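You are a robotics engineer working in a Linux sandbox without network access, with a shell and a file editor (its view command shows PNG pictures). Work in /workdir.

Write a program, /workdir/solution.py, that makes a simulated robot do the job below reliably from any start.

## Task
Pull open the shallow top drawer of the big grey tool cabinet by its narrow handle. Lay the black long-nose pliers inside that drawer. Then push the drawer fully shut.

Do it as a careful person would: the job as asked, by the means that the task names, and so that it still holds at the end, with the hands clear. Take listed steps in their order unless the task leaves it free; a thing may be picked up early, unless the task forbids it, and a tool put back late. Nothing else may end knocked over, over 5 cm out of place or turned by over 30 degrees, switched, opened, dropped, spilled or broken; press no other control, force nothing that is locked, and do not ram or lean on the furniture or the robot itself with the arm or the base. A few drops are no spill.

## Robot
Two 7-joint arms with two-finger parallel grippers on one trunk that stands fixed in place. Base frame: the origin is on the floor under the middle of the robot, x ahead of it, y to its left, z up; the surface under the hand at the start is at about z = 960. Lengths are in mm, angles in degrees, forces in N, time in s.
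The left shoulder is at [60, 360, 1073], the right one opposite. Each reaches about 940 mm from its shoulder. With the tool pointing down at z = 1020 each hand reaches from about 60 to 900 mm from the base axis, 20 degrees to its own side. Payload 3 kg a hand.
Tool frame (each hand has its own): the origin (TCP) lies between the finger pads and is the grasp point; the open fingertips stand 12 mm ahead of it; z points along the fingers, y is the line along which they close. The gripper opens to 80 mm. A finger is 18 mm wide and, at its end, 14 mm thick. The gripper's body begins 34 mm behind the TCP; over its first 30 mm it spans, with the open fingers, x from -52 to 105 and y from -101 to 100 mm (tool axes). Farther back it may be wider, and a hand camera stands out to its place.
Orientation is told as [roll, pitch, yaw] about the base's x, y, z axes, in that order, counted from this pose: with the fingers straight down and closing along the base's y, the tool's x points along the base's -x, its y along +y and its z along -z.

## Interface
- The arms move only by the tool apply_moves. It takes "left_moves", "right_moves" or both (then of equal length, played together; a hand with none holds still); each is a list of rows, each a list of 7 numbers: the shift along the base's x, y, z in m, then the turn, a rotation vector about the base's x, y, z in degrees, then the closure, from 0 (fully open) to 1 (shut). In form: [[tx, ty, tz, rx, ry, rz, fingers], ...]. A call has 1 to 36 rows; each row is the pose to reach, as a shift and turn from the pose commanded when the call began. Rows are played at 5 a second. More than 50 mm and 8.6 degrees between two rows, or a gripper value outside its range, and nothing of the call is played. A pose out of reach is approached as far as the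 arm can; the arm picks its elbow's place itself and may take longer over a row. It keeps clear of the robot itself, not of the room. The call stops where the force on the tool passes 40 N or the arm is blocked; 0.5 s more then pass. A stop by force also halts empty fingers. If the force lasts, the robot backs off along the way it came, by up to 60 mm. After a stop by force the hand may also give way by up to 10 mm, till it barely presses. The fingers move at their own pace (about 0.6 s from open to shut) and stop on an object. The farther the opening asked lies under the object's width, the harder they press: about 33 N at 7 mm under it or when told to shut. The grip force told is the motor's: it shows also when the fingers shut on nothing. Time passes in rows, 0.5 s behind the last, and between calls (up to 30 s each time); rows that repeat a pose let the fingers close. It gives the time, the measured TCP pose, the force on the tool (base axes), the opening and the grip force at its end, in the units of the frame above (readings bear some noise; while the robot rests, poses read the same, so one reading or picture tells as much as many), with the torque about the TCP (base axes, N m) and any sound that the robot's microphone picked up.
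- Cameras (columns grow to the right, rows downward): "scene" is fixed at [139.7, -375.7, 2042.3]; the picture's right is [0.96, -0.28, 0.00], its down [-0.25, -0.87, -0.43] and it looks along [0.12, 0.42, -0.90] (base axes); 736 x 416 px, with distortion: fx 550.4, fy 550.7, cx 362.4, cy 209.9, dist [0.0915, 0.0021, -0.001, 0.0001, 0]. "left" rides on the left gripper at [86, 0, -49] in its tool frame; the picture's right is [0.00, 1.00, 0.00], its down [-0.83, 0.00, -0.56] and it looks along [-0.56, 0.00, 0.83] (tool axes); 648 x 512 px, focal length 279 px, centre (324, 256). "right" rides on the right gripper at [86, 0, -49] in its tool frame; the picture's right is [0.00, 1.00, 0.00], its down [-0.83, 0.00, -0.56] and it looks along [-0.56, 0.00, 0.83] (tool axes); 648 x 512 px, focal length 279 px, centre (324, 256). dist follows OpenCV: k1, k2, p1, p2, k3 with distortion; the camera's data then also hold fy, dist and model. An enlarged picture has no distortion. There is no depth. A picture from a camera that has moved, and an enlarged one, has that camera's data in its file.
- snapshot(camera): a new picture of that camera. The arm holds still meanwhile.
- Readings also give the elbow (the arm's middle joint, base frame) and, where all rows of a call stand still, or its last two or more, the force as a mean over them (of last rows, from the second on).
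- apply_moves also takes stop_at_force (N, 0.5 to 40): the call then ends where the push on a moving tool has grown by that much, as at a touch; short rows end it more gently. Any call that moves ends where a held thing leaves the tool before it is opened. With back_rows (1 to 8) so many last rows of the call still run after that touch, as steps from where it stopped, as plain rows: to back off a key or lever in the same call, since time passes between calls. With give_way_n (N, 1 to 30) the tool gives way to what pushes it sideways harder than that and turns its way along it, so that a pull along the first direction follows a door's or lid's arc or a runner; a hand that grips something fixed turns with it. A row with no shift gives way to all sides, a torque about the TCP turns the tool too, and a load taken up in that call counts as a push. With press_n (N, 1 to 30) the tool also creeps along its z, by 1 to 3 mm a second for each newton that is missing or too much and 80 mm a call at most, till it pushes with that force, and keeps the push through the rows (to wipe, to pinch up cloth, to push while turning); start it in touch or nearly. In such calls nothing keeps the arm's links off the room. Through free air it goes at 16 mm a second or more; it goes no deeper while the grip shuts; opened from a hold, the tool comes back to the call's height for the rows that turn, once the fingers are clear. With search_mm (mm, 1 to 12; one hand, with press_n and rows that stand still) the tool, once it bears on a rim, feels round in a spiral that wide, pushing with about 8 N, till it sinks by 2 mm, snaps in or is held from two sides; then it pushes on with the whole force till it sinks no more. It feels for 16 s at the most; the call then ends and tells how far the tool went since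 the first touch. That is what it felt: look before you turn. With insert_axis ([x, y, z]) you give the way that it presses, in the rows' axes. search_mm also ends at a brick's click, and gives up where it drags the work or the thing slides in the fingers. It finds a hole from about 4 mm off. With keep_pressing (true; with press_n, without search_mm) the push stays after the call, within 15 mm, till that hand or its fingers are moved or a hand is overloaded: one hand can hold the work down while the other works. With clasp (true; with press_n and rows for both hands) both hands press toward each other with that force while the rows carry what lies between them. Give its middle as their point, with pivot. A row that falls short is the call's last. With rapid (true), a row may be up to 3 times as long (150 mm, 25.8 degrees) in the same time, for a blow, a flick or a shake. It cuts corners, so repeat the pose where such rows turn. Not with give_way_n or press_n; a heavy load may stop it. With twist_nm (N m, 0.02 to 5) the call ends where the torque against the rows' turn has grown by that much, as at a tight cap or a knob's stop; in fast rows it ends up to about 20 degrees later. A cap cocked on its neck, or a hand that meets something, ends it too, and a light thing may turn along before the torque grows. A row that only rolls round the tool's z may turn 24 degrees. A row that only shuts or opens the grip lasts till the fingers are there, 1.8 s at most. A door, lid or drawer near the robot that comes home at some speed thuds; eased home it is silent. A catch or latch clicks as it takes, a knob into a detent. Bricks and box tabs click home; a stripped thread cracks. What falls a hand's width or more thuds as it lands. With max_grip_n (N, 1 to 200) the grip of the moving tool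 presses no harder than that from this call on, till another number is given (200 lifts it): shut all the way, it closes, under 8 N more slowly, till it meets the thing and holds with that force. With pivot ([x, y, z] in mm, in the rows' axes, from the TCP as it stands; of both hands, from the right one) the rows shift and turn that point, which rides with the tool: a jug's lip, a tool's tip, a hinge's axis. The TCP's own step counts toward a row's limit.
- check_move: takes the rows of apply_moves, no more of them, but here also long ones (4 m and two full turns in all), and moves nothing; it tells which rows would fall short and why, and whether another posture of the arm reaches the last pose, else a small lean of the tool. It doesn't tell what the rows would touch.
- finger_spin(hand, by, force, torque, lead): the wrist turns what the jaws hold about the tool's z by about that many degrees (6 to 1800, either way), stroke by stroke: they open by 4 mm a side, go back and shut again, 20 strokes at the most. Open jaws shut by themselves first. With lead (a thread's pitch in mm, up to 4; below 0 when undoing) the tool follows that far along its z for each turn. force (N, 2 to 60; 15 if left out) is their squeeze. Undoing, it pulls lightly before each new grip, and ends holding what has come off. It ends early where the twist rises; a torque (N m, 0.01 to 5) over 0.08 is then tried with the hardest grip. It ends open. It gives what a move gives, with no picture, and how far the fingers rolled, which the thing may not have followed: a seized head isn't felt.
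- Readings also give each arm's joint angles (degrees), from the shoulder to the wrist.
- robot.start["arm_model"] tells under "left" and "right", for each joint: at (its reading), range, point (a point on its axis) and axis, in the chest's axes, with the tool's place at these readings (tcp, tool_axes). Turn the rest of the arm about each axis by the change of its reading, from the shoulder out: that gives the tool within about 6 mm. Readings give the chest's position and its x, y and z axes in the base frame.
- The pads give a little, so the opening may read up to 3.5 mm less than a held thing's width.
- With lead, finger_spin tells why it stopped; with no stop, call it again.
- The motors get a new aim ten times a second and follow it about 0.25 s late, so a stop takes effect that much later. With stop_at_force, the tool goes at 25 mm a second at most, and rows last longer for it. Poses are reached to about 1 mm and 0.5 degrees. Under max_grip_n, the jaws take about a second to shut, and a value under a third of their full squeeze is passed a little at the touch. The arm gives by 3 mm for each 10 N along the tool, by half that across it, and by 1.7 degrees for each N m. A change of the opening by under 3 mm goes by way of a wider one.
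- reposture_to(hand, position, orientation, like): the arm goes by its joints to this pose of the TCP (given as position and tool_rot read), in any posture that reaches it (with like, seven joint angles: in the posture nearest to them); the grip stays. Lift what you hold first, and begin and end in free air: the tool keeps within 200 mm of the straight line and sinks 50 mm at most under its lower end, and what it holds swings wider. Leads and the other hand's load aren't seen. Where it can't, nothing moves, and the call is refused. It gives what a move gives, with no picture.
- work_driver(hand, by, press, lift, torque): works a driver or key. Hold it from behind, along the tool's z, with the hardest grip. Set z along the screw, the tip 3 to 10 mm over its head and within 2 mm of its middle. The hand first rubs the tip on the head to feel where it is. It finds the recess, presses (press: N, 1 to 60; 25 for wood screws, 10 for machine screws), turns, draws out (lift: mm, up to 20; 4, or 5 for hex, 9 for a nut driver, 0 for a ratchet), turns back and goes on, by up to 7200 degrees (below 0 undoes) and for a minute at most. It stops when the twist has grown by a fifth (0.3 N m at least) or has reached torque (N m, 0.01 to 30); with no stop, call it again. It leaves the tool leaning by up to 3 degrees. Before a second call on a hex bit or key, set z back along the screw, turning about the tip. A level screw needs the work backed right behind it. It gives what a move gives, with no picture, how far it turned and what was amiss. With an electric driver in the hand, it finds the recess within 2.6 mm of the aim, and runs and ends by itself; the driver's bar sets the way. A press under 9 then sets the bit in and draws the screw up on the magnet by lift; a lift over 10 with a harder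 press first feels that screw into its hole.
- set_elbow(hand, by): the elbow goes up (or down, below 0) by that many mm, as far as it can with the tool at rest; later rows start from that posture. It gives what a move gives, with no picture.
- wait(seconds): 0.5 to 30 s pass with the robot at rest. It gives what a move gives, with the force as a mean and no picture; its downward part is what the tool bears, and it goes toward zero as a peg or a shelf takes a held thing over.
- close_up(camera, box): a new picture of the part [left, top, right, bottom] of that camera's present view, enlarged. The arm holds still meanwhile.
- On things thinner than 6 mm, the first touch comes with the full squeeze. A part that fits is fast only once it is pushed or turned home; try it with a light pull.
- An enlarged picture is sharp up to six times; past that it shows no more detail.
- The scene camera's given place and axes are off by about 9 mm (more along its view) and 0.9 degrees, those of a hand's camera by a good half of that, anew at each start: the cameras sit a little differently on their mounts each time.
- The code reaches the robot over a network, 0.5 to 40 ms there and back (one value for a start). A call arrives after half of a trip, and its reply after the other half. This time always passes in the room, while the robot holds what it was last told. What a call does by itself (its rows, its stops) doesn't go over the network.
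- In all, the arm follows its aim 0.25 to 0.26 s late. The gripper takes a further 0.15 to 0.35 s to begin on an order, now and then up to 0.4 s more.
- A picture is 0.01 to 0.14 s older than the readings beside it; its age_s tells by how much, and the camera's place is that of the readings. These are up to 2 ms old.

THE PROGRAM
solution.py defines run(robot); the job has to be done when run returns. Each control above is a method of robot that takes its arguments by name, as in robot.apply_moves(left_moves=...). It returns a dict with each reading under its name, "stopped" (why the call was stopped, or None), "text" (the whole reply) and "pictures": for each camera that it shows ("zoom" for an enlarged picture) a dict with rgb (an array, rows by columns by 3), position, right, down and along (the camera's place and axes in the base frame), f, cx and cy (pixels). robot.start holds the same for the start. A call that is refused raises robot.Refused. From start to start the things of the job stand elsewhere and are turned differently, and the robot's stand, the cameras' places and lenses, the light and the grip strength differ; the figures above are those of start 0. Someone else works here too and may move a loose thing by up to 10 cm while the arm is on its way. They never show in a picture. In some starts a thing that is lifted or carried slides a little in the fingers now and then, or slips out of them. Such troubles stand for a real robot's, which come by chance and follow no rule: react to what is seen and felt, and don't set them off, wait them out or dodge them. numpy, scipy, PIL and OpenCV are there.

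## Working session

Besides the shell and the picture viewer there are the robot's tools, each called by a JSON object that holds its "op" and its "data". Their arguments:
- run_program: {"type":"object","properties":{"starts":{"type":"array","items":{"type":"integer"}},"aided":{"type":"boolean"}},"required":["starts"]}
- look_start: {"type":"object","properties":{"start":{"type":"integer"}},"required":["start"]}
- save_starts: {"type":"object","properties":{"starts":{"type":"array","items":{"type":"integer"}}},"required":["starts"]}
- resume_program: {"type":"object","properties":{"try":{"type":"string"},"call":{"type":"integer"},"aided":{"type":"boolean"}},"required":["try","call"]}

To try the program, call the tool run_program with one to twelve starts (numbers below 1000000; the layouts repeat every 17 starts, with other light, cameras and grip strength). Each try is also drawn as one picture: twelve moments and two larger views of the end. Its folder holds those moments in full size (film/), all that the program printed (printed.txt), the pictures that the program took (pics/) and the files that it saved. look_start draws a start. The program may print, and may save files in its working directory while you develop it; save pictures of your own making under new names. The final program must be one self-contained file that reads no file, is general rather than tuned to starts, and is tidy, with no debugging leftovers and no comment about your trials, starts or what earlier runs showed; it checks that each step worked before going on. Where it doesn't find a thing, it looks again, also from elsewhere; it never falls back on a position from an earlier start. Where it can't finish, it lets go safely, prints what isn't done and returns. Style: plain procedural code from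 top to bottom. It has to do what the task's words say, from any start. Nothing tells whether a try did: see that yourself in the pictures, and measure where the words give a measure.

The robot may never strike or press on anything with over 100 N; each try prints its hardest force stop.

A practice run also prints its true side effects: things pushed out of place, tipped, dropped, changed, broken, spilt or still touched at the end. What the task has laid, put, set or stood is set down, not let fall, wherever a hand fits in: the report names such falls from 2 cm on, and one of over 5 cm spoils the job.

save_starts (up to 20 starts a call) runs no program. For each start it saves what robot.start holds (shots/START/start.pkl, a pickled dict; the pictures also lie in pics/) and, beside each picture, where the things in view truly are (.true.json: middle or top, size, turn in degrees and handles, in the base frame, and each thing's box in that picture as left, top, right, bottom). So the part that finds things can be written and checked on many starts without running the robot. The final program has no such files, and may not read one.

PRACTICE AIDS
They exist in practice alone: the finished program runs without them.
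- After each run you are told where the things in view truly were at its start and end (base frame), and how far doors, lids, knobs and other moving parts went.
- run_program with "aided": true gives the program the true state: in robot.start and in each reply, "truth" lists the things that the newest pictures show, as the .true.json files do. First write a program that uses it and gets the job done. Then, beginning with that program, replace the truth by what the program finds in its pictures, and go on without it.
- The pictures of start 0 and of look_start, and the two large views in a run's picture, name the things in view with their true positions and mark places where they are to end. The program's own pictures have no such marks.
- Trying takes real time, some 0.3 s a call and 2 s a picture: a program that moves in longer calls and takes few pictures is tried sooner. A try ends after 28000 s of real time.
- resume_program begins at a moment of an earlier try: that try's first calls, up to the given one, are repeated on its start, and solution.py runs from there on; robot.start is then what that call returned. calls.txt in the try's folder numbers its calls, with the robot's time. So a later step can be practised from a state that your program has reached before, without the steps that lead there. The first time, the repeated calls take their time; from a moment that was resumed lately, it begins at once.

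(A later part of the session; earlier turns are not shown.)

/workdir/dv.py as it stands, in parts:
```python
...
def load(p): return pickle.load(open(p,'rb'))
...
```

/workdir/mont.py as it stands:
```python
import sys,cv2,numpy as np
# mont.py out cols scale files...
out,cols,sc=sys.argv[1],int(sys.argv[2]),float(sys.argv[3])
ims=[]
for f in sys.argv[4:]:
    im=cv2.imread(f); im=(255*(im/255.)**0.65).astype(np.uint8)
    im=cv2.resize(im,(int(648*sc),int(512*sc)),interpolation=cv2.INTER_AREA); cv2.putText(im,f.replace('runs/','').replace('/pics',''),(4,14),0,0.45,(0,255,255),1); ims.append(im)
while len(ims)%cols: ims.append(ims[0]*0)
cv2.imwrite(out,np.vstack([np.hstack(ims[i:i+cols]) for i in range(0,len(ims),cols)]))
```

View /tmp/m_slip.png

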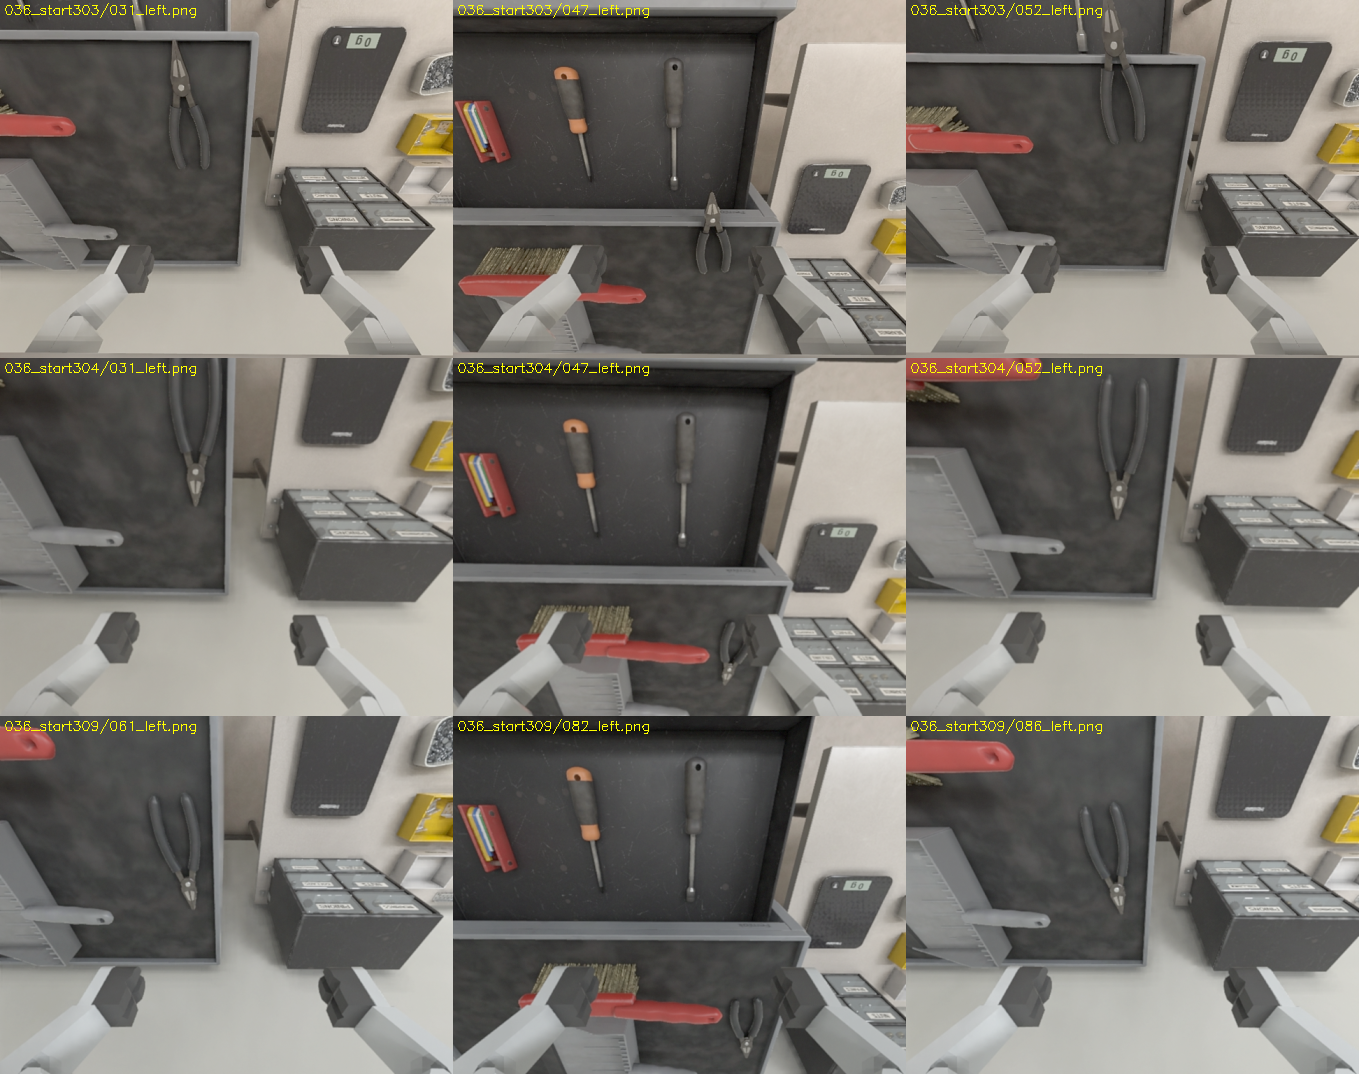

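{"op": "run_program", "data": {"starts": [312,313,314,315,316,317,318,319,320,321,322,323], "aided": false}}

```text
start 312: the program ran to its end; ended at 135 s after 55 calls; force stops 0; side effects: none; picture: runs/037_start312/film.png
truly, at the start (base frame, mm): top tool cabinet drawer middle [751.0, -180.0, 872.0], slid to 0.0 (shut 0.0, open 375.0); long-nose pliers middle [744.0, -6.0, 966.0], turned -173.0 degrees; hand brush middle [710.0, -244.0, 999.0], turned -90.0 degrees; pliers handle middle [756.0, -27.0, 966.0], turned to -0.0 degrees (shut 0.0, open 30.0)
truly, at the end (base frame, mm): top tool cabinet drawer middle [751.0, -180.0, 872.0], slid to -0.0 (shut 0.0, open 375.0); long-nose pliers middle [783.0, -89.0, 858.0], turned -180.0 degrees; hand brush middle [710.0, -244.0, 999.0], turned -90.0 degrees
truly, parts that move: top tool cabinet drawer slides from 0 (shut) to 375 (open) mm: 0 at the start, 0 to 289 on the way, -0 at the end; pliers handle turns from 0 (shut) to 30 (open) degrees: -0 at the start, -0 to -0 on the way, -0 at the end; second tool cabinet drawer slides from 0 (shut) to 375 (open) mm: 0 at the start, 0 to 0 on the way, 0 at the end; third tool cabinet drawer slides from 0 (shut) to 375 (open) mm: 0 at the start, 0 to 0 on the way, 0 at the end; fourth tool cabinet drawer slides from 0 (shut) to 375 (open) mm: 0 at the start, 0 to 0 on the way, 0 at the end; parts scale tare button slides from 0 (shut) to 2 (open) mm: -0 at the start, -0 to -0 on the way, -0 at the end
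Done: the pliers lie in the top drawer and it is shut.

start 313: the program ran to its end; ended at 171 s after 78 calls; force stops 0; side effects: none; picture: runs/037_start313/film.png
truly, at the start (base frame, mm): top tool cabinet drawer middle [701.0, -180.0, 872.0], slid to 0.0 (shut 0.0, open 375.0); long-nose pliers middle [804.0, 106.0, 966.0], turned 14.0 degrees; hand brush middle [660.0, -80.0, 999.0], turned -90.0 degrees; pliers handle middle [789.0, 125.0, 966.0], turned to -0.0 degrees (shut 0.0, open 30.0); dustpan middle [860.0, -130.0, 992.0], turned -90.0 degrees; second tool cabinet drawer middle [701.0, -180.0, 779.0], slid to 0.0 (shut 0.0, open 375.0)
truly, at the end (base frame, mm): top tool cabinet drawer middle [701.0, -180.0, 872.0], slid to -0.0 (shut 0.0, open 375.0); long-nose pliers middle [724.0, -102.0, 858.0], turned 0.0 degrees; hand brush middle [660.0, -80.0, 999.0], turned -90.0 degrees
truly, parts that move: top tool cabinet drawer slides from 0 (shut) to 375 (open) mm: 0 at the start, 0 to 289 on the way, -0 at the end; pliers handle turns from 0 (shut) to 30 (open) degrees: -0 at the start, -0 to 0.6 on the way, -0 at the end; second tool cabinet drawer slides from 0 (shut) to 375 (open) mm: 0 at the start, 0 to 0 on the way, 0 at the end; third tool cabinet drawer slides from 0 (shut) to 375 (open) mm: 0 at the start, 0 to 0 on the way, 0 at the end; fourth tool cabinet drawer slides from 0 (shut) to 375 (open) mm: 0 at the start, 0 to 0 on the way, 0 at the end; light switch rocker turns from -7 (shut) to 7 (open) degrees: 7 at the start, 7 to 7 on the way, 7 at the end; top right small parts cabinet drawer slides from 0 (shut) to 117 (open) mm: 0 at the start, 0 to 0 on the way, 0 at the end; middle right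 small parts cabinet drawer slides from 0 (shut) to 117 (open) mm: 0 at the start, 0 to 0 on the way, 0 at the end
Done: the pliers lie in the top drawer and it is shut.

start 314: the program ran to its end; ended at 174 s after 87 calls; force stops 0; side effects: none; picture: runs/037_start314/film.png
truly, at the start (base frame, mm): top tool cabinet drawer middle [601.0, -130.0, 872.0], slid to 0.0 (shut 0.0, open 375.0); long-nose pliers middle [703.0, 104.0, 966.0], turned 147.0 degrees; hand brush middle [560.0, -164.0, 999.0], turned -90.0 degrees; pliers handle middle [698.0, 80.0, 966.0], turned to -0.0 degrees (shut 0.0, open 30.0); dustpan middle [760.0, -214.0, 992.0], turned -90.0 degrees; pinion gear middle [806.0, 387.0, 912.0], turned 83.0 degrees; pinion gear middle [803.0, 412.0, 912.0], turned -9.0 degrees
truly, at the end (base frame, mm): top tool cabinet drawer middle [601.0, -130.0, 872.0], slid to -0.0 (shut 0.0, open 375.0); long-nose pliers middle [608.0, -40.0, 858.0], turned -178.0 degrees; hand brush middle [560.0, -164.0, 999.0], turned -90.0 degrees
truly, parts that move: top tool cabinet drawer slides from 0 (shut) to 375 (open) mm: 0 at the start, 0 to 253.6 on the way, -0 at the end; pliers handle turns from 0 (shut) to 30 (open) degrees: -0 at the start, -0 to 0.8 on the way, 0.4 at the end; second tool cabinet drawer slides from 0 (shut) to 375 (open) mm: 0 at the start, 0 to 0 on the way, 0 at the end; third tool cabinet drawer slides from 0 (shut) to 375 (open) mm: 0 at the start, 0 to 0 on the way, 0 at the end; fourth tool cabinet drawer slides from 0 (shut) to 375 (open) mm: 0 at the start, 0 to 0 on the way, 0 at the end; top right small parts cabinet drawer slides from 0 (shut) to 117 (open) mm: 0 at the start, 0 to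 0 on the way, 0 at the end; middle right small parts cabinet drawer slides from 0 (shut) to 117 (open) mm: 0 at the start, 0 to 0 on the way, 0 at the end; bottom right small parts cabinet drawer slides from 0 (shut) to 117 (open) mm: 0 at the start, 0 to 0 on the way, 0 at the end
The pliers slipped out of the fingers; looking for them.
The pliers slipped out of the fingers; looking for them.
Done: the pliers lie in the top drawer and it is shut.

start 315: the program ran to its end; ended at 126 s after 53 calls; force stops 0; side effects: none; picture: runs/037_start315/film.png
truly, at the start (base frame, mm): top tool cabinet drawer middle [751.0, -130.0, 872.0], slid to 0.0 (shut 0.0, open 375.0); long-nose pliers middle [788.0, 111.0, 966.0], turned -147.0 degrees; hand brush middle [710.0, -140.0, 999.0], turned -90.0 degrees; pliers handle middle [807.0, 97.0, 966.0], turned to -0.0 degrees (shut 0.0, open 30.0); parts scale tare button middle [624.0, 395.0, 759.0], slid to -0.0 (shut 0.0, open 2.0)
truly, at the end (base frame, mm): top tool cabinet drawer middle [751.0, -130.0, 872.0], slid to -0.0 (shut 0.0, open 375.0); long-nose pliers middle [782.0, -42.0, 858.0], turned -179.0 degrees; hand brush middle [710.0, -140.0, 999.0], turned -90.0 degrees
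truly, parts that move: top tool cabinet drawer slides from 0 (shut) to 375 (open) mm: 0 at the start, 0 to 287.2 on the way, -0 at the end; pliers handle turns from 0 (shut) to 30 (open) degrees: -0 at the start, -0 to 1 on the way, 1 at the end; parts scale tare button slides from 0 (shut) to 2 (open) mm: -0 at the start, -0 to -0 on the way, -0 at the end; second tool cabinet drawer slides from 0 (shut) to 375 (open) mm: 0 at the start, 0 to 0 on the way, 0 at the end; third tool cabinet drawer slides from 0 (shut) to 375 (open) mm: 0 at the start, 0 to 0 on the way, 0 at the end; fourth tool cabinet drawer slides from 0 (shut) to 375 (open) mm: 0 at the start, 0 to 0 on the way, 0 at the end; top right small parts cabinet drawer slides from 0 (shut) to 117 (open) mm: 0 at the start, 0 to 0 on the way, 0 at the end; middle right small parts cabinet drawer slides from 0 (shut) to 117 (open) mm: 0 at the start, 0 to 0 on the way, 0 at the end
Done: the pliers lie in the top drawer and it is shut.

start 316: the program ran to its end; ended at 126 s after 53 calls; force stops 0; side effects: none; picture: runs/037_start316/film.png
truly, at the start (base frame, mm): top tool cabinet drawer middle [701.0, -180.0, 872.0], slid to 0.0 (shut 0.0, open 375.0); long-nose pliers middle [771.0, 74.0, 966.0], turned 35.0 degrees; hand brush middle [660.0, -227.0, 999.0], turned -90.0 degrees; pliers handle middle [751.0, 87.0, 966.0], turned to -0.0 degrees (shut 0.0, open 30.0); dustpan middle [860.0, -277.0, 992.0], turned -90.0 degrees
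truly, at the end (base frame, mm): top tool cabinet drawer middle [701.0, -180.0, 872.0], slid to -0.0 (shut 0.0, open 375.0); long-nose pliers middle [739.0, -98.0, 858.0], turned -1.0 degrees; hand brush middle [660.0, -227.0, 999.0], turned -90.0 degrees
truly, parts that move: top tool cabinet drawer slides from 0 (shut) to 375 (open) mm: 0 at the start, 0 to 288.4 on the way, -0 at the end; pliers handle turns from 0 (shut) to 30 (open) degrees: -0 at the start, -0 to 0.1 on the way, 0 at the end; second tool cabinet drawer slides from 0 (shut) to 375 (open) mm: 0 at the start, 0 to 0 on the way, 0 at the end; third tool cabinet drawer slides from 0 (shut) to 375 (open) mm: 0 at the start, 0 to 0 on the way, 0 at the end; fourth tool cabinet drawer slides from 0 (shut) to 375 (open) mm: 0 at the start, 0 to 0 on the way, 0 at the end; light switch rocker turns from -7 (shut) to 7 (open) degrees: 7 at the start, 7 to 7 on the way, 7 at the end; top right small parts cabinet drawer slides from 0 (shut) to 117 (open) mm: 0 at the start, 0 to 0 on the way, 0 at the end; middle right small parts cabinet drawer slides from 0 (shut) to 117 (open) mm: 0 at the start, 0 to 0 on the way, 0 at the end
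Done: the pliers lie in the top drawer and it is shut.

start 317: the program ran to its end; ended at 124 s after 54 calls; force stops 0; side effects: none; picture: runs/037_start317/film.png
truly, at the start (base frame, mm): top tool cabinet drawer middle [701.0, -130.0, 872.0], slid to 0.0 (shut 0.0, open 375.0); long-nose pliers middle [681.0, 59.0, 966.0], turned 74.0 degrees; hand brush middle [660.0, -212.0, 999.0], turned -90.0 degrees; pliers handle middle [658.0, 57.0, 966.0], turned to -0.0 degrees (shut 0.0, open 30.0); dustpan middle [860.0, -262.0, 992.0], turned -90.0 degrees
truly, at the end (base frame, mm): top tool cabinet drawer middle [701.0, -130.0, 872.0], slid to -0.0 (shut 0.0, open 375.0); long-nose pliers middle [732.0, -38.0, 858.0], turned -179.0 degrees; hand brush middle [660.0, -212.0, 999.0], turned -90.0 degrees
truly, parts that move: top tool cabinet drawer slides from 0 (shut) to 375 (open) mm: 0 at the start, 0 to 288.3 on the way, -0 at the end; pliers handle turns from 0 (shut) to 30 (open) degrees: -0 at the start, -0 to 1.5 on the way, 1.5 at the end; second tool cabinet drawer slides from 0 (shut) to 375 (open) mm: 0 at the start, 0 to 0 on the way, 0 at the end; third tool cabinet drawer slides from 0 (shut) to 375 (open) mm: 0 at the start, 0 to 0 on the way, 0 at the end; fourth tool cabinet drawer slides from 0 (shut) to 375 (open) mm: 0 at the start, 0 to 0 on the way, 0 at the end; top right small parts cabinet drawer slides from 0 (shut) to 117 (open) mm: 0 at the start, 0 to 0 on the way, 0 at the end
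Done: the pliers lie in the top drawer and it is shut.

start 318: the program ran to its end; ended at 179 s after 87 calls; force stops 0; side effects: none; picture: runs/037_start318/film.png
truly, at the start (base frame, mm): top tool cabinet drawer middle [701.0, -130.0, 872.0], slid to 0.0 (shut 0.0, open 375.0); long-nose pliers middle [821.0, 121.0, 966.0], turned -4.0 degrees; pliers handle middle [813.0, 144.0, 966.0], turned to -0.0 degrees (shut 0.0, open 30.0); hand brush middle [660.0, -129.0, 999.0], turned -90.0 degrees; pinion gear middle [906.0, 387.0, 912.0], turned 83.0 degrees; pinion gear middle [903.0, 412.0, 912.0], turned -9.0 degrees; pinion gear middle [933.0, 383.0, 912.0], turned -37.0 degrees; pinion gear middle [908.0, 443.0, 912.0], turned 115.0 degrees; pinion gear middle [937.0, 413.0, 912.0], turned -113.0 degrees; top right small parts cabinet drawer middle [950.0, 413.0, 925.0], slid to 0.0 (shut 0.0, open 117.0)
truly, at the end (base frame, mm): top tool cabinet drawer middle [701.0, -130.0, 872.0], slid to -0.0 (shut 0.0, open 375.0); long-nose pliers middle [734.0, -56.0, 858.0], turned 1.0 degrees; hand brush middle [660.0, -129.0, 999.0], turned -90.0 degrees
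truly, parts that move: top tool cabinet drawer slides from 0 (shut) to 375 (open) mm: 0 at the start, 0 to 289.1 on the way, -0 at the end; pliers handle turns from 0 (shut) to 30 (open) degrees: -0 at the start, -0 to 2.8 on the way, 2.1 at the end; top right small parts cabinet drawer slides from 0 (shut) to 117 (open) mm: 0 at the start, 0 to 0 on the way, 0 at the end; second tool cabinet drawer slides from 0 (shut) to 375 (open) mm: 0 at the start, 0 to 0 on the way, 0 at the end; third tool cabinet drawer slides from 0 (shut) to 375 (open) mm: 0 at the start, 0 to 0 on the way, 0 at the end; fourth tool cabinet drawer slides from 0 (shut) to 375 (open) mm: 0 at the start, 0 to 0 on the way, 0 at the end; middle right small parts cabinet drawer slides from 0 (shut) to 117 (open) mm: 0 at the start, 0 to 0 on the way, 0 at the end; bottom right small parts cabinet drawer slides from 0 (shut) to 117 (open) mm: 0 at the start, 0 to 0 on the way, 0 at the end
The pliers slipped out of the fingers; looking for them.
The pliers slipped out of the fingers; looking for them.
Done: the pliers lie in the top drawer and it is shut.

start 319: the program ran to its end; ended at 124 s after 53 calls; force stops 0; side effects: none; picture: runs/037_start319/film.png
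truly, at the start (base frame, mm): top tool cabinet drawer middle [701.0, -130.0, 872.0], slid to 0.0 (shut 0.0, open 375.0); long-nose pliers middle [767.0, 110.0, 966.0], turned 63.0 degrees; hand brush middle [660.0, -202.0, 999.0], turned -90.0 degrees; dustpan middle [860.0, -252.0, 992.0], turned -90.0 degrees; pliers handle middle [743.0, 112.0, 966.0], turned to -0.0 degrees (shut 0.0, open 30.0)
truly, at the end (base frame, mm): top tool cabinet drawer middle [701.0, -130.0, 872.0], slid to -0.0 (shut 0.0, open 375.0); long-nose pliers middle [737.0, -54.0, 858.0], turned 2.0 degrees; hand brush middle [660.0, -202.0, 999.0], turned -90.0 degrees
truly, parts that move: top tool cabinet drawer slides from 0 (shut) to 375 (open) mm: 0 at the start, 0 to 287.9 on the way, -0 at the end; pliers handle turns from 0 (shut) to 30 (open) degrees: -0 at the start, -0 to 0.5 on the way, 0.3 at the end; second tool cabinet drawer slides from 0 (shut) to 375 (open) mm: 0 at the start, 0 to 0 on the way, 0 at the end; third tool cabinet drawer slides from 0 (shut) to 375 (open) mm: 0 at the start, 0 to 0 on the way, 0 at the end; fourth tool cabinet drawer slides from 0 (shut) to 375 (open) mm: 0 at the start, 0 to 0 on the way, 0 at the end; top right small parts cabinet drawer slides from 0 (shut) to 117 (open) mm: 0 at the start, 0 to 0 on the way, 0 at the end; middle right small parts cabinet drawer slides from 0 (shut) to 117 (open) mm: 0 at the start, 0 to 0 on the way, 0 at the end; parts scale tare button slides from 0 (shut) to 2 (open) mm: -0 at the start, -0 to -0 on the way, -0 at the end
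Done: the pliers lie in the top drawer and it is shut.

start 320: the program ran to its end; ended at 154 s after 72 calls; force stops 0; side effects: none; picture: runs/037_start320/film.png
truly, at the start (base frame, mm): top tool cabinet drawer middle [751.0, -180.0, 872.0], slid to 0.0 (shut 0.0, open 375.0); long-nose pliers middle [716.0, 75.0, 966.0], turned -178.0 degrees; hand brush middle [710.0, -190.0, 999.0], turned -90.0 degrees; pliers handle middle [725.0, 53.0, 966.0], turned to -0.0 degrees (shut 0.0, open 30.0)
truly, at the end (base frame, mm): top tool cabinet drawer middle [751.0, -180.0, 872.0], slid to -0.0 (shut 0.0, open 375.0); long-nose pliers middle [776.0, -86.0, 858.0], turned -179.0 degrees; hand brush middle [710.0, -190.0, 999.0], turned -90.0 degrees
truly, parts that move: top tool cabinet drawer slides from 0 (shut) to 375 (open) mm: 0 at the start, 0 to 288.7 on the way, -0 at the end; pliers handle turns from 0 (shut) to 30 (open) degrees: -0 at the start, -0 to 1.1 on the way, 1 at the end; second tool cabinet drawer slides from 0 (shut) to 375 (open) mm: 0 at the start, 0 to 0 on the way, 0 at the end; third tool cabinet drawer slides from 0 (shut) to 375 (open) mm: 0 at the start, 0 to 0 on the way, 0 at the end; fourth tool cabinet drawer slides from 0 (shut) to 375 (open) mm: 0 at the start, 0 to 0 on the way, 0 at the end; top right small parts cabinet drawer slides from 0 (shut) to 117 (open) mm: 0 at the start, 0 to 0 on the way, 0 at the end; parts scale tare button slides from 0 (shut) to 2 (open) mm: -0 at the start, -0 to -0 on the way, -0 at the end; middle right small parts cabinet drawer slides from 0 (shut) to 117 (open) mm: 0 at the start, 0 to 0 on the way, 0 at the end
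The pliers slipped out of the fingers; looking for them.
Done: the pliers lie in the top drawer and it is shut.

start 321: the program ran to its end; ended at 124 s after 54 calls; force stops 0; side effects: none; picture: runs/037_start321/film.png
truly, at the start (base frame, mm): top tool cabinet drawer middle [651.0, -130.0, 872.0], slid to 0.0 (shut 0.0, open 375.0); long-nose pliers middle [689.0, 154.0, 966.0], turned -4.0 degrees; hand brush middle [610.0, -63.0, 999.0], turned -90.0 degrees; dustpan middle [810.0, -113.0, 992.0], turned -90.0 degrees; pliers handle middle [681.0, 177.0, 966.0], turned to -0.0 degrees (shut 0.0, open 30.0); second tool cabinet drawer middle [651.0, -130.0, 779.0], slid to 0.0 (shut 0.0, open 375.0)
truly, at the end (base frame, mm): top tool cabinet drawer middle [651.0, -130.0, 872.0], slid to -0.0 (shut 0.0, open 375.0); long-nose pliers middle [683.0, -51.0, 858.0], turned -4.0 degrees; hand brush middle [610.0, -63.0, 999.0], turned -90.0 degrees
truly, parts that move: top tool cabinet drawer slides from 0 (shut) to 375 (open) mm: 0 at the start, 0 to 288 on the way, -0 at the end; pliers handle turns from 0 (shut) to 30 (open) degrees: -0 at the start, -0 to 0.3 on the way, 0.3 at the end; second tool cabinet drawer slides from 0 (shut) to 375 (open) mm: 0 at the start, 0 to 0 on the way, 0 at the end; third tool cabinet drawer slides from 0 (shut) to 375 (open) mm: 0 at the start, 0 to 0 on the way, 0 at the end; fourth tool cabinet drawer slides from 0 (shut) to 375 (open) mm: 0 at the start, 0 to 0 on the way, 0 at the end; top right small parts cabinet drawer slides from 0 (shut) to 117 (open) mm: 0 at the start, 0 to 0 on the way, 0 at the end; middle right small parts cabinet drawer slides from 0 (shut) to 117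 (open) mm: 0 at the start, 0 to 0 on the way, 0 at the end; top left small parts cabinet drawer slides from 0 (shut) to 117 (open) mm: 0 at the start, 0 to 0 on the way, 0 at the end
Done: the pliers lie in the top drawer and it is shut.

start 322: the program ran to its end; ended at 159 s after 75 calls; force stops 0; side effects: none; picture: runs/037_start322/film.png
truly, at the start (base frame, mm): top tool cabinet drawer middle [751.0, -130.0, 872.0], slid to 0.0 (shut 0.0, open 375.0); long-nose pliers middle [732.0, 104.0, 966.0], turned 22.0 degrees; hand brush middle [710.0, -139.0, 999.0], turned -90.0 degrees; pliers handle middle [716.0, 121.0, 966.0], turned to -0.0 degrees (shut 0.0, open 30.0); dustpan middle [910.0, -189.0, 992.0], turned -90.0 degrees
truly, at the end (base frame, mm): top tool cabinet drawer middle [751.0, -130.0, 872.0], slid to -0.0 (shut 0.0, open 375.0); long-nose pliers middle [782.0, -50.0, 858.0], turned 0.0 degrees; hand brush middle [710.0, -139.0, 999.0], turned -90.0 degrees
truly, parts that move: top tool cabinet drawer slides from 0 (shut) to 375 (open) mm: 0 at the start, 0 to 288.7 on the way, -0 at the end; pliers handle turns from 0 (shut) to 30 (open) degrees: -0 at the start, -0 to 1.4 on the way, 0.2 at the end; second tool cabinet drawer slides from 0 (shut) to 375 (open) mm: 0 at the start, 0 to 0 on the way, 0 at the end; third tool cabinet drawer slides from 0 (shut) to 375 (open) mm: 0 at the start, 0 to 0 on the way, 0 at the end; fourth tool cabinet drawer slides from 0 (shut) to 375 (open) mm: 0 at the start, 0 to 0 on the way, 0 at the end; top right small parts cabinet drawer slides from 0 (shut) to 117 (open) mm: 0 at the start, 0 to 0 on the way, 0 at the end; light switch rocker turns from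 -7 (shut) to 7 (open) degrees: 7 at the start, 7 to 7 on the way, 7 at the end; parts scale tare button slides from 0 (shut) to 2 (open) mm: -0 at the start, -0 to -0 on the way, -0 at the end
The pliers slipped out of the fingers; looking for them.
Done: the pliers lie in the top drawer and it is shut.

start 323: the program ran to its end; ended at 161 s after 78 calls; force stops 0; side effects: none; picture: runs/037_start323/film.png
truly, at the start (base frame, mm): top tool cabinet drawer middle [601.0, -130.0, 872.0], slid to 0.0 (shut 0.0, open 375.0); long-nose pliers middle [592.0, 161.0, 966.0], turned -180.0 degrees; pliers handle middle [601.0, 139.0, 966.0], turned to -0.0 degrees (shut 0.0, open 30.0); hand brush middle [560.0, -68.0, 999.0], turned -90.0 degrees; dustpan middle [760.0, -118.0, 992.0], turned -90.0 degrees; pinion gear middle [806.0, 387.0, 912.0], turned 83.0 degrees; pinion gear middle [803.0, 412.0, 912.0], turned -9.0 degrees; top right small parts cabinet drawer middle [850.0, 413.0, 925.0], slid to 0.0 (shut 0.0, open 117.0); pinion gear middle [808.0, 443.0, 912.0], turned 115.0 degrees; pinion gear middle [837.0, 413.0, 912.0], turned -113.0 degrees; pinion gear middle [838.0, 445.0, 912.0], turned 85.0 degrees; bearing bush middle [804.0, 494.0, 910.0], turned -62.0 degrees
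truly, at the end (base frame, mm): top tool cabinet drawer middle [601.0, -130.0, 872.0], slid to -0.0 (shut 0.0, open 375.0); long-nose pliers middle [608.0, -43.0, 858.0], turned -177.0 degrees; hand brush middle [560.0, -68.0, 999.0], turned -90.0 degrees
truly, parts that move: top tool cabinet drawer slides from 0 (shut) to 375 (open) mm: 0 at the start, 0 to 254.9 on the way, -0 at the end; pliers handle turns from 0 (shut) to 30 (open) degrees: -0 at the start, -0 to 1.5 on the way, 1.5 at the end; top right small parts cabinet drawer slides from 0 (shut) to 117 (open) mm: 0 at the start, 0 to 0 on the way, 0 at the end; second tool cabinet drawer slides from 0 (shut) to 375 (open) mm: 0 at the start, 0 to 0 on the way, 0 at the end; third tool cabinet drawer slides from 0 (shut) to 375 (open) mm: 0 at the start, 0 to 0 on the way, 0 at the end; fourth tool cabinet drawer slides from 0 (shut) to 375 (open) mm: 0 at the start, 0 to 0 on the way, 0 at the end; middle right small parts cabinet drawer slides from 0 (shut) to 117 (open) mm: 0 at the start, 0 to 0 on the way, 0 at the end; parts scale tare button slides from 0 (shut) to 2 (open) mm: -0 at the start, -0 to -0 on the way, -0 at the end
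Done: the pliers lie in the top drawer and it is shut.
```

```bash
cd /workdir && f=""; for s in $(seq 312 323); do f="$f $(ls runs/037_start$s/pics/*.png | grep -v scene | tail -1)"; done; python3 mont.py /tmp/m_end.png 4 0.55 $f
python3 - <<'E'
import glob,json,subprocess
fs=[]
for s in (314,318,320,322):
    js=sorted(glob.glob(f'/workdir/runs/037_start{s}/pics/*.json'))
    out=[]
    for j in js:
        d=json.load(open(j)); p=d.get('position')
        out.append((j.split('/')[-1][:-5],[round(v) for v in p] if p else None, [round(v,2) for v in d.get('along',[])]))
    print(s)
    for o in out[5:]: print('  ',o)
E
cmp solution.py runs/037_start323/solution.py && echo same
```

```text
314
   ('027_left', [327, 6, 1213], [0.42, 0.0, -0.91])
   ('030_left', [467, 57, 1239], [0.56, 0.0, -0.83])
   ('032_left', [645, 147, 1238], [0.56, -0.0, -0.83])
   ('036_left', [646, 137, 1096], [0.51, -0.23, -0.83])
   ('042_left', [646, 136, 1021], [0.52, -0.22, -0.83])
   ('048_left', [328, -13, 1213], [0.41, 0.01, -0.91])
   ('050_left', [408, 30, 1239], [0.56, -0.01, -0.83])
   ('053_left', [589, 118, 1238], [0.56, 0.0, -0.83])
   ('057_left', [512, 110, 1097], [0.56, -0.06, -0.83])
   ('063_left', [513, 110, 1021], [0.56, -0.05, -0.83])
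   ('069_left', [326, -12, 1213], [0.42, 0.0, -0.91])
   ('071_left', [410, 33, 1240], [0.56, -0.0, -0.83])
   ('074_left', [588, 120, 1238], [0.57, 0.0, -0.82])
   ('078_left', [515, 116, 1096], [0.56, -0.05, -0.83])
   ('084_left', [517, 116, 1021], [0.56, -0.05, -0.83])
   ('095_left', [328, -30, 1213], [0.41, 0.0, -0.91])
318
   ('026_left', [391, 22, 1214], [0.41, -0.0, -0.91])
   ('029_left', [481, 107, 1239], [0.57, -0.0, -0.82])
   ('031_left', [658, 198, 1238], [0.56, 0.0, -0.83])
   ('035_left', [718, 172, 1096], [0.55, -0.12, -0.82])
   ('041_left', [722, 172, 1021], [0.55, -0.13, -0.82])
   ('047_left', [391, 15, 1212], [0.41, 0.0, -0.91])
   ('049_left', [470, 68, 1240], [0.56, -0.0, -0.83])
   ('052_left', [648, 157, 1236], [0.57, 0.01, -0.82])
   ('056_left', [657, 171, 1097], [0.56, -0.08, -0.82])
   ('062_left', [662, 171, 1021], [0.56, -0.08, -0.83])
   ('068_left', [393, -26, 1212], [0.41, 0.0, -0.91])
   ('070_left', [423, -52, 1239], [0.56, 0.0, -0.83])
   ('073_left', [600, 39, 1240], [0.56, -0.0, -0.83])
   ('077_left', [344, -21, 989], [0.56, -0.02, -0.83])
   ('083_left', [346, -19, 913], [0.56, -0.02, -0.83])
   ('093_left', [393, -26, 1213], [0.41, -0.0, -0.91])
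320
   ('026_left', [446, -41, 1213], [0.41, -0.0, -0.91])
   ('029_left', [457, 33, 1239], [0.56, -0.0, -0.83])
   ('031_left', [638, 122, 1238], [0.57, 0.0, -0.82])
   ('035_left', [649, 74, 1096], [0.56, 0.11, -0.82])
   ('041_left', [650, 71, 1021], [0.55, 0.1, -0.83])
   ('050_left', [444, -76, 1211], [0.41, 0.0, -0.91])
   ('052_left', [410, -67, 1240], [0.56, 0.0, -0.83])
   ('054_left', [593, 23, 1238], [0.56, 0.0, -0.83])
   ('058_left', [421, -85, 985], [0.56, 0.08, -0.83])
   ('064_left', [423, -89, 914], [0.55, 0.08, -0.83])
   ('075_left', [444, -74, 1213], [0.41, -0.0, -0.91])
322
   ('026_left', [442, 16, 1213], [0.41, 0.0, -0.91])
   ('029_left', [476, 90, 1238], [0.56, -0.01, -0.83])
   ('031_left', [656, 178, 1238], [0.57, -0.0, -0.82])
   ('035_left', [643, 41, 1096], [0.48, 0.28, -0.83])
   ('041_left', [648, 43, 1021], [0.48, 0.29, -0.83])
   ('047_left', [442, 68, 1213], [0.41, 0.0, -0.91])
   ('049_left', [463, 42, 1239], [0.56, -0.0, -0.83])
   ('052_left', [642, 136, 1239], [0.56, 0.0, -0.83])
   ('055_left', [556, 49, 1291], [0.45, 0.0, -0.89])
   ('058_left', [847, 122, 1238], [-0.31, -0.11, -0.95])
   ('063_left', [598, 93, 1096], [0.54, 0.14, -0.83])
   ('069_left', [600, 97, 1021], [0.55, 0.13, -0.82])
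   ('080_left', [442, -22, 1212], [0.41, -0.0, -0.91])
same
```

View /tmp/m_end.png

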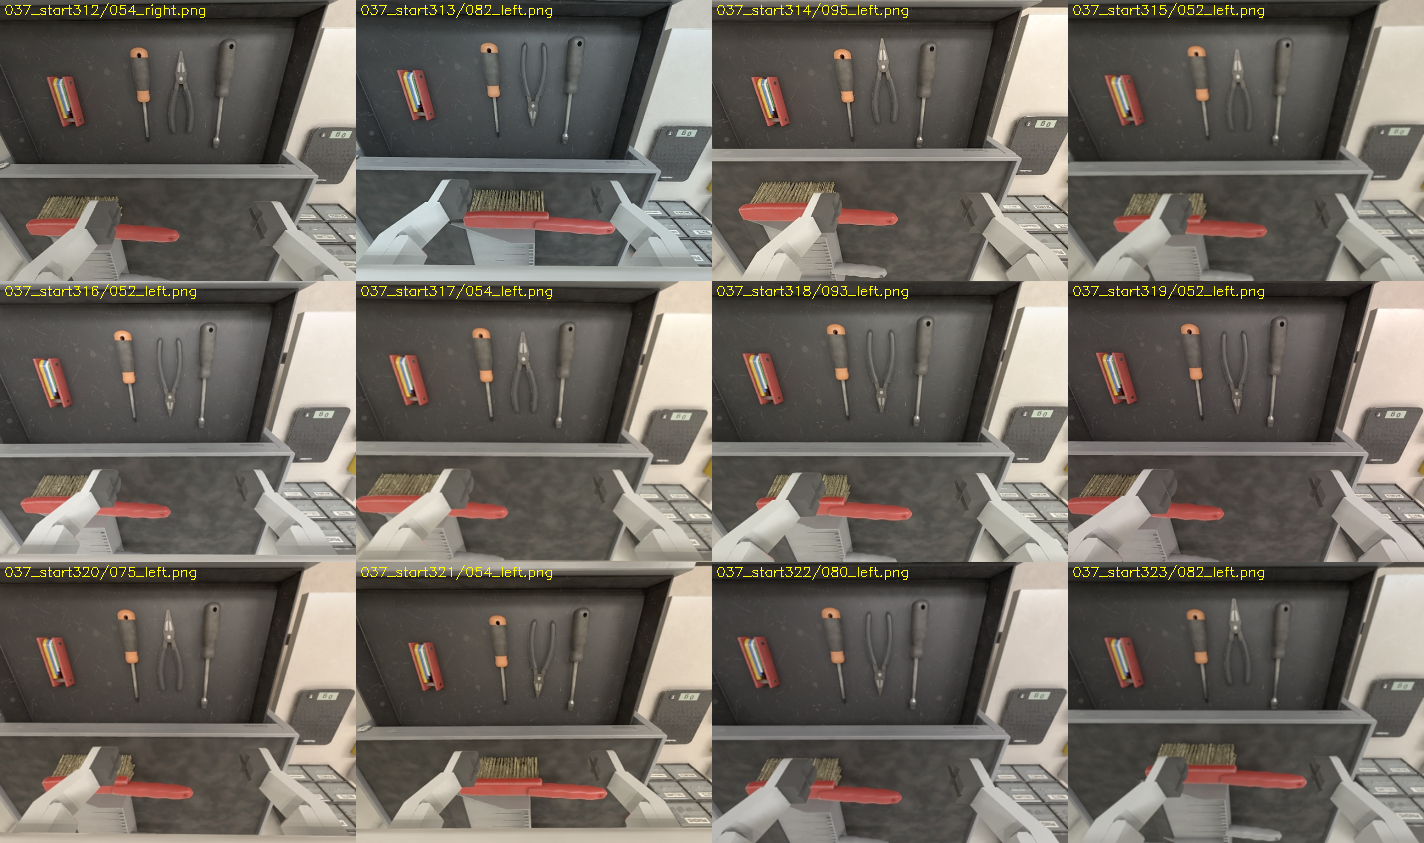

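```bash
cd /workdir && python3 mont.py /tmp/m_slip.png 3 0.7 runs/037_start314/pics/{048,069}_left.png runs/037_start322/pics/047_left.png runs/037_start318/pics/{047,068}_left.png runs/037_start320/pics/050_left.png; sed -n 50,56p runs/037_start318/calls.txt; sed -n 33,40p runs/037_start320/calls.txt
```

```text
50 96.2 s apply_moves
51 101.4 s apply_moves
52 103.5 s apply_moves
53 104.8 s apply_moves
54 104.8 s snapshot
55 105.8 s apply_moves
56 105.8 s snapshot
33 71.6 s apply_moves
34 75.8 s apply_moves
35 77.7 s apply_moves
36 78.5 s apply_moves
37 80.9 s apply_moves
38 82.0 s apply_moves
39 82.0 s snapshot
40 83.2 s apply_moves
```

View /tmp/m_slip.png

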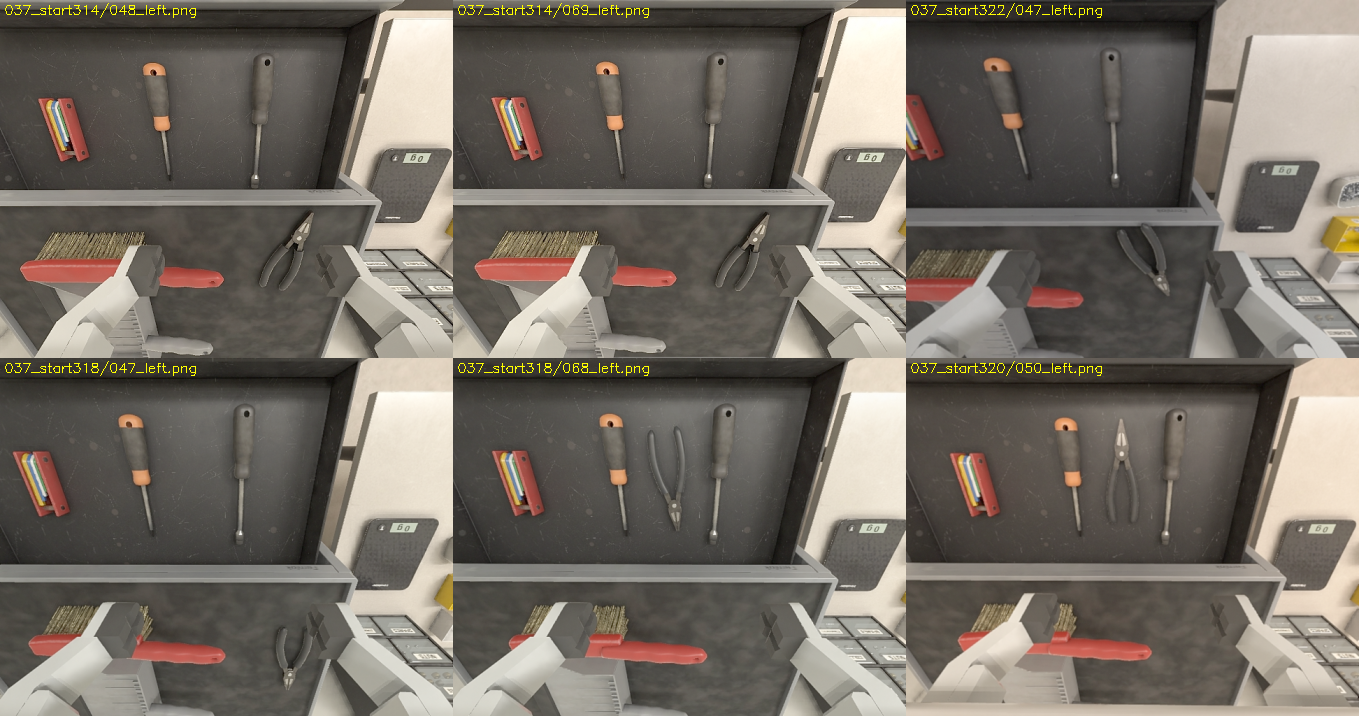

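```bash
cd /workdir && cp solution.py /workdir/final_solution.bak && grep -n snapshot runs/037_start318/calls.txt | sed -n 11,14p && sed -n 47,54p runs/037_start318/calls.txt && grep -n snapshot runs/037_start320/calls.txt | sed -n 6,9p && cat > solution.py <<'E'
def run(robot):
    s = robot.start
    print(s["left_position"], s["left_finger_gap"], s["stopped"])
    print([l for l in s["text"].splitlines() if any(w in l for w in ("left the tool", "sound", "thud", "stopped"))][:4])
E
```

```text
44:44 88.2 s snapshot
49:49 94.5 s snapshot
54:54 104.8 s snapshot
56:56 105.8 s snapshot
47 92.6 s apply_moves
48 94.5 s apply_moves
49 94.5 s snapshot
50 96.2 s apply_moves
51 101.4 s apply_moves
52 103.5 s apply_moves
53 104.8 s apply_moves
54 104.8 s snapshot
27:27 63.1 s snapshot
32:32 69.9 s snapshot
39:39 82.0 s snapshot
41:41 83.2 s snapshot
```

{"op": "resume_program", "data": {"try": "037_start318", "call": 51}}

```text
start 318: the program ran to its end; ended at 101 s after 0 calls; force stops 0; side effects: pliers black was dropped, not set down; long-nose pliers was let fall 5 cm into its place; picture: runs/038_start318/film.png
truly, at the start (base frame, mm): top tool cabinet drawer middle [701.0, -130.0, 872.0], slid to 0.0 (shut 0.0, open 375.0); long-nose pliers middle [821.0, 121.0, 966.0], turned -4.0 degrees; pliers handle middle [813.0, 144.0, 966.0], turned to -0.0 degrees (shut 0.0, open 30.0); hand brush middle [660.0, -129.0, 999.0], turned -90.0 degrees; pinion gear middle [906.0, 387.0, 912.0], turned 83.0 degrees; pinion gear middle [903.0, 412.0, 912.0], turned -9.0 degrees; pinion gear middle [933.0, 383.0, 912.0], turned -37.0 degrees; pinion gear middle [908.0, 443.0, 912.0], turned 115.0 degrees; pinion gear middle [937.0, 413.0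, 912.0], turned -113.0 degrees; top right small parts cabinet drawer middle [950.0, 413.0, 925.0], slid to 0.0 (shut 0.0, open 117.0)
truly, at the end (base frame, mm): top tool cabinet drawer middle [411.0, -130.0, 872.0], slid to 289.9 (shut 0.0, open 375.0); long-nose pliers middle [491.0, -57.0, 858.0], turned -20.0 degrees; top tool cabinet drawer inside top [501.0, -130.0, 852.0], turned -90.0 degrees; nut driver middle [451.0, 40.0, 867.0], turned 0.0 degrees; pliers handle middle [477.0, -94.0, 858.0], turned to 22.0 degrees (shut 0.0, open 30.0); cross screwdriver middle [451.0, -130.0, 867.0], turned 0.0 degrees; hex key set middle [451.0, -300.0, 866.0], turned 0.0 degrees; hand brush middle [660.0, -129.0, 999.0], turned -90.0 degrees; second tool cabinet drawer middle [701.0, -130.0, 779.0], slid to 0.0 (shut 0.0, open 375.0); third tool cabinet drawer middle [701.0, -130.0, 685.0], slid to 0.0 (shut 0.0, open 375.0); fourth tool cabinet drawer middle [701.0, -130.0, 592.0], slid to 0.0 (shut 0.0, open 375.0)
truly, parts that move: top tool cabinet drawer slides from 0 (shut) to 375 (open) mm: 0 at the start, 0 to 289.9 on the way, 289.9 at the end; pliers handle turns from 0 (shut) to 30 (open) degrees: -0 at the start, -0 to 22 on the way, 22 at the end; top right small parts cabinet drawer slides from 0 (shut) to 117 (open) mm: 0 at the start, 0 to 0 on the way, 0 at the end; second tool cabinet drawer slides from 0 (shut) to 375 (open) mm: 0 at the start, 0 to 0 on the way, 0 at the end; third tool cabinet drawer slides from 0 (shut) to 375 (open) mm: 0 at the start, 0 to 0 on the way, 0 at the end; fourth tool cabinet drawer slides from 0 (shut) to 375 (open) mm: 0 at the start, 0 to 0 on the way, 0 at the end; middle right small parts cabinet drawer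 slides from 0 (shut) to 117 (open) mm: 0 at the start, 0 to 0 on the way, 0 at the end; bottom right small parts cabinet drawer slides from 0 (shut) to 117 (open) mm: 0 at the start, 0 to 0 on the way, 0 at the end
[436.7, -26.0, 906.8] 0.0 stopped in row 19 (left hand): the held thing left the tool; the commanded pose is now the measured one
['heard: thud', 'stopped in row 19 (left hand): the held thing left the tool; the commanded pose is now the measured one']
```

{"op": "resume_program", "data": {"try": "037_start320", "call": 36}}

```text
start 320: the program ran to its end; ended at 80 s after 0 calls; force stops 0; side effects: pliers black is still touched; picture: runs/039_start320/film.png
truly, at the start (base frame, mm): top tool cabinet drawer middle [751.0, -180.0, 872.0], slid to 0.0 (shut 0.0, open 375.0); long-nose pliers middle [716.0, 75.0, 966.0], turned -178.0 degrees; hand brush middle [710.0, -190.0, 999.0], turned -90.0 degrees; pliers handle middle [725.0, 53.0, 966.0], turned to -0.0 degrees (shut 0.0, open 30.0)
truly, at the end (base frame, mm): top tool cabinet drawer middle [462.0, -180.0, 872.0], slid to 289.1 (shut 0.0, open 375.0); long-nose pliers middle [487.0, -85.0, 858.0], turned 179.0 degrees; top tool cabinet drawer inside top [552.0, -180.0, 852.0], turned -90.0 degrees; pliers handle middle [496.0, -108.0, 858.0], turned to 0.5 degrees (shut 0.0, open 30.0); nut driver middle [502.0, -10.0, 867.0], turned 0.0 degrees; cross screwdriver middle [502.0, -180.0, 867.0], turned 0.0 degrees; hex key set middle [502.0, -350.0, 866.0], turned 0.0 degrees; second tool cabinet drawer middle [751.0, -180.0, 779.0], slid to 0.0 (shut 0.0, open 375.0); hand brush middle [710.0, -190.0, 999.0], turned -90.0 degrees; third tool cabinet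 drawer middle [751.0, -180.0, 685.0], slid to 0.0 (shut 0.0, open 375.0); fourth tool cabinet drawer middle [751.0, -180.0, 592.0], slid to 0.0 (shut 0.0, open 375.0)
truly, parts that move: top tool cabinet drawer slides from 0 (shut) to 375 (open) mm: 0 at the start, 0 to 289.2 on the way, 289.1 at the end; pliers handle turns from 0 (shut) to 30 (open) degrees: -0 at the start, -0 to 0.5 on the way, 0.5 at the end; second tool cabinet drawer slides from 0 (shut) to 375 (open) mm: 0 at the start, 0 to 0 on the way, 0 at the end; third tool cabinet drawer slides from 0 (shut) to 375 (open) mm: 0 at the start, 0 to 0 on the way, 0 at the end; fourth tool cabinet drawer slides from 0 (shut) to 375 (open) mm: 0 at the start, 0 to 0 on the way, 0 at the end; top right small parts cabinet drawer slides from 0 (shut) to 117 (open) mm: 0 at the start, 0 to 0 on the way, 0 at the end; parts scale tare button slides from 0 (shut) to 2 (open) mm: -0 at the start, -0 to -0 on the way, -0 at the end; middle right small parts cabinet drawer slides from 0 (shut) to 117 (open) mm: 0 at the start, 0 to 0 on the way, 0 at the end
[505.5, -75.6, 876.3] 0.0 stopped in row 1 (left hand): the force on the tool changed by as much as was asked; the commanded pose now lies on the row's line, as far along as the tool got
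["stopped in row 1 (left hand): the force on the tool changed by as much as was asked; the commanded pose now lies on the row's line, as far along as the tool got"]
```

```bash
cd /workdir && mv final_solution.bak solution.py && md5sum solution.py runs/036_start300/solution.py runs/037_start323/solution.py && cd /tmp/chk && python3 -c "import runpy; print(callable(runpy.run_path('/workdir/solution.py')['run']))"
```

```text
2908fd46a586952a58caac976b4d34d1  solution.py
2908fd46a586952a58caac976b4d34d1  runs/036_start300/solution.py
2908fd46a586952a58caac976b4d34d1  runs/037_start323/solution.py
True
```

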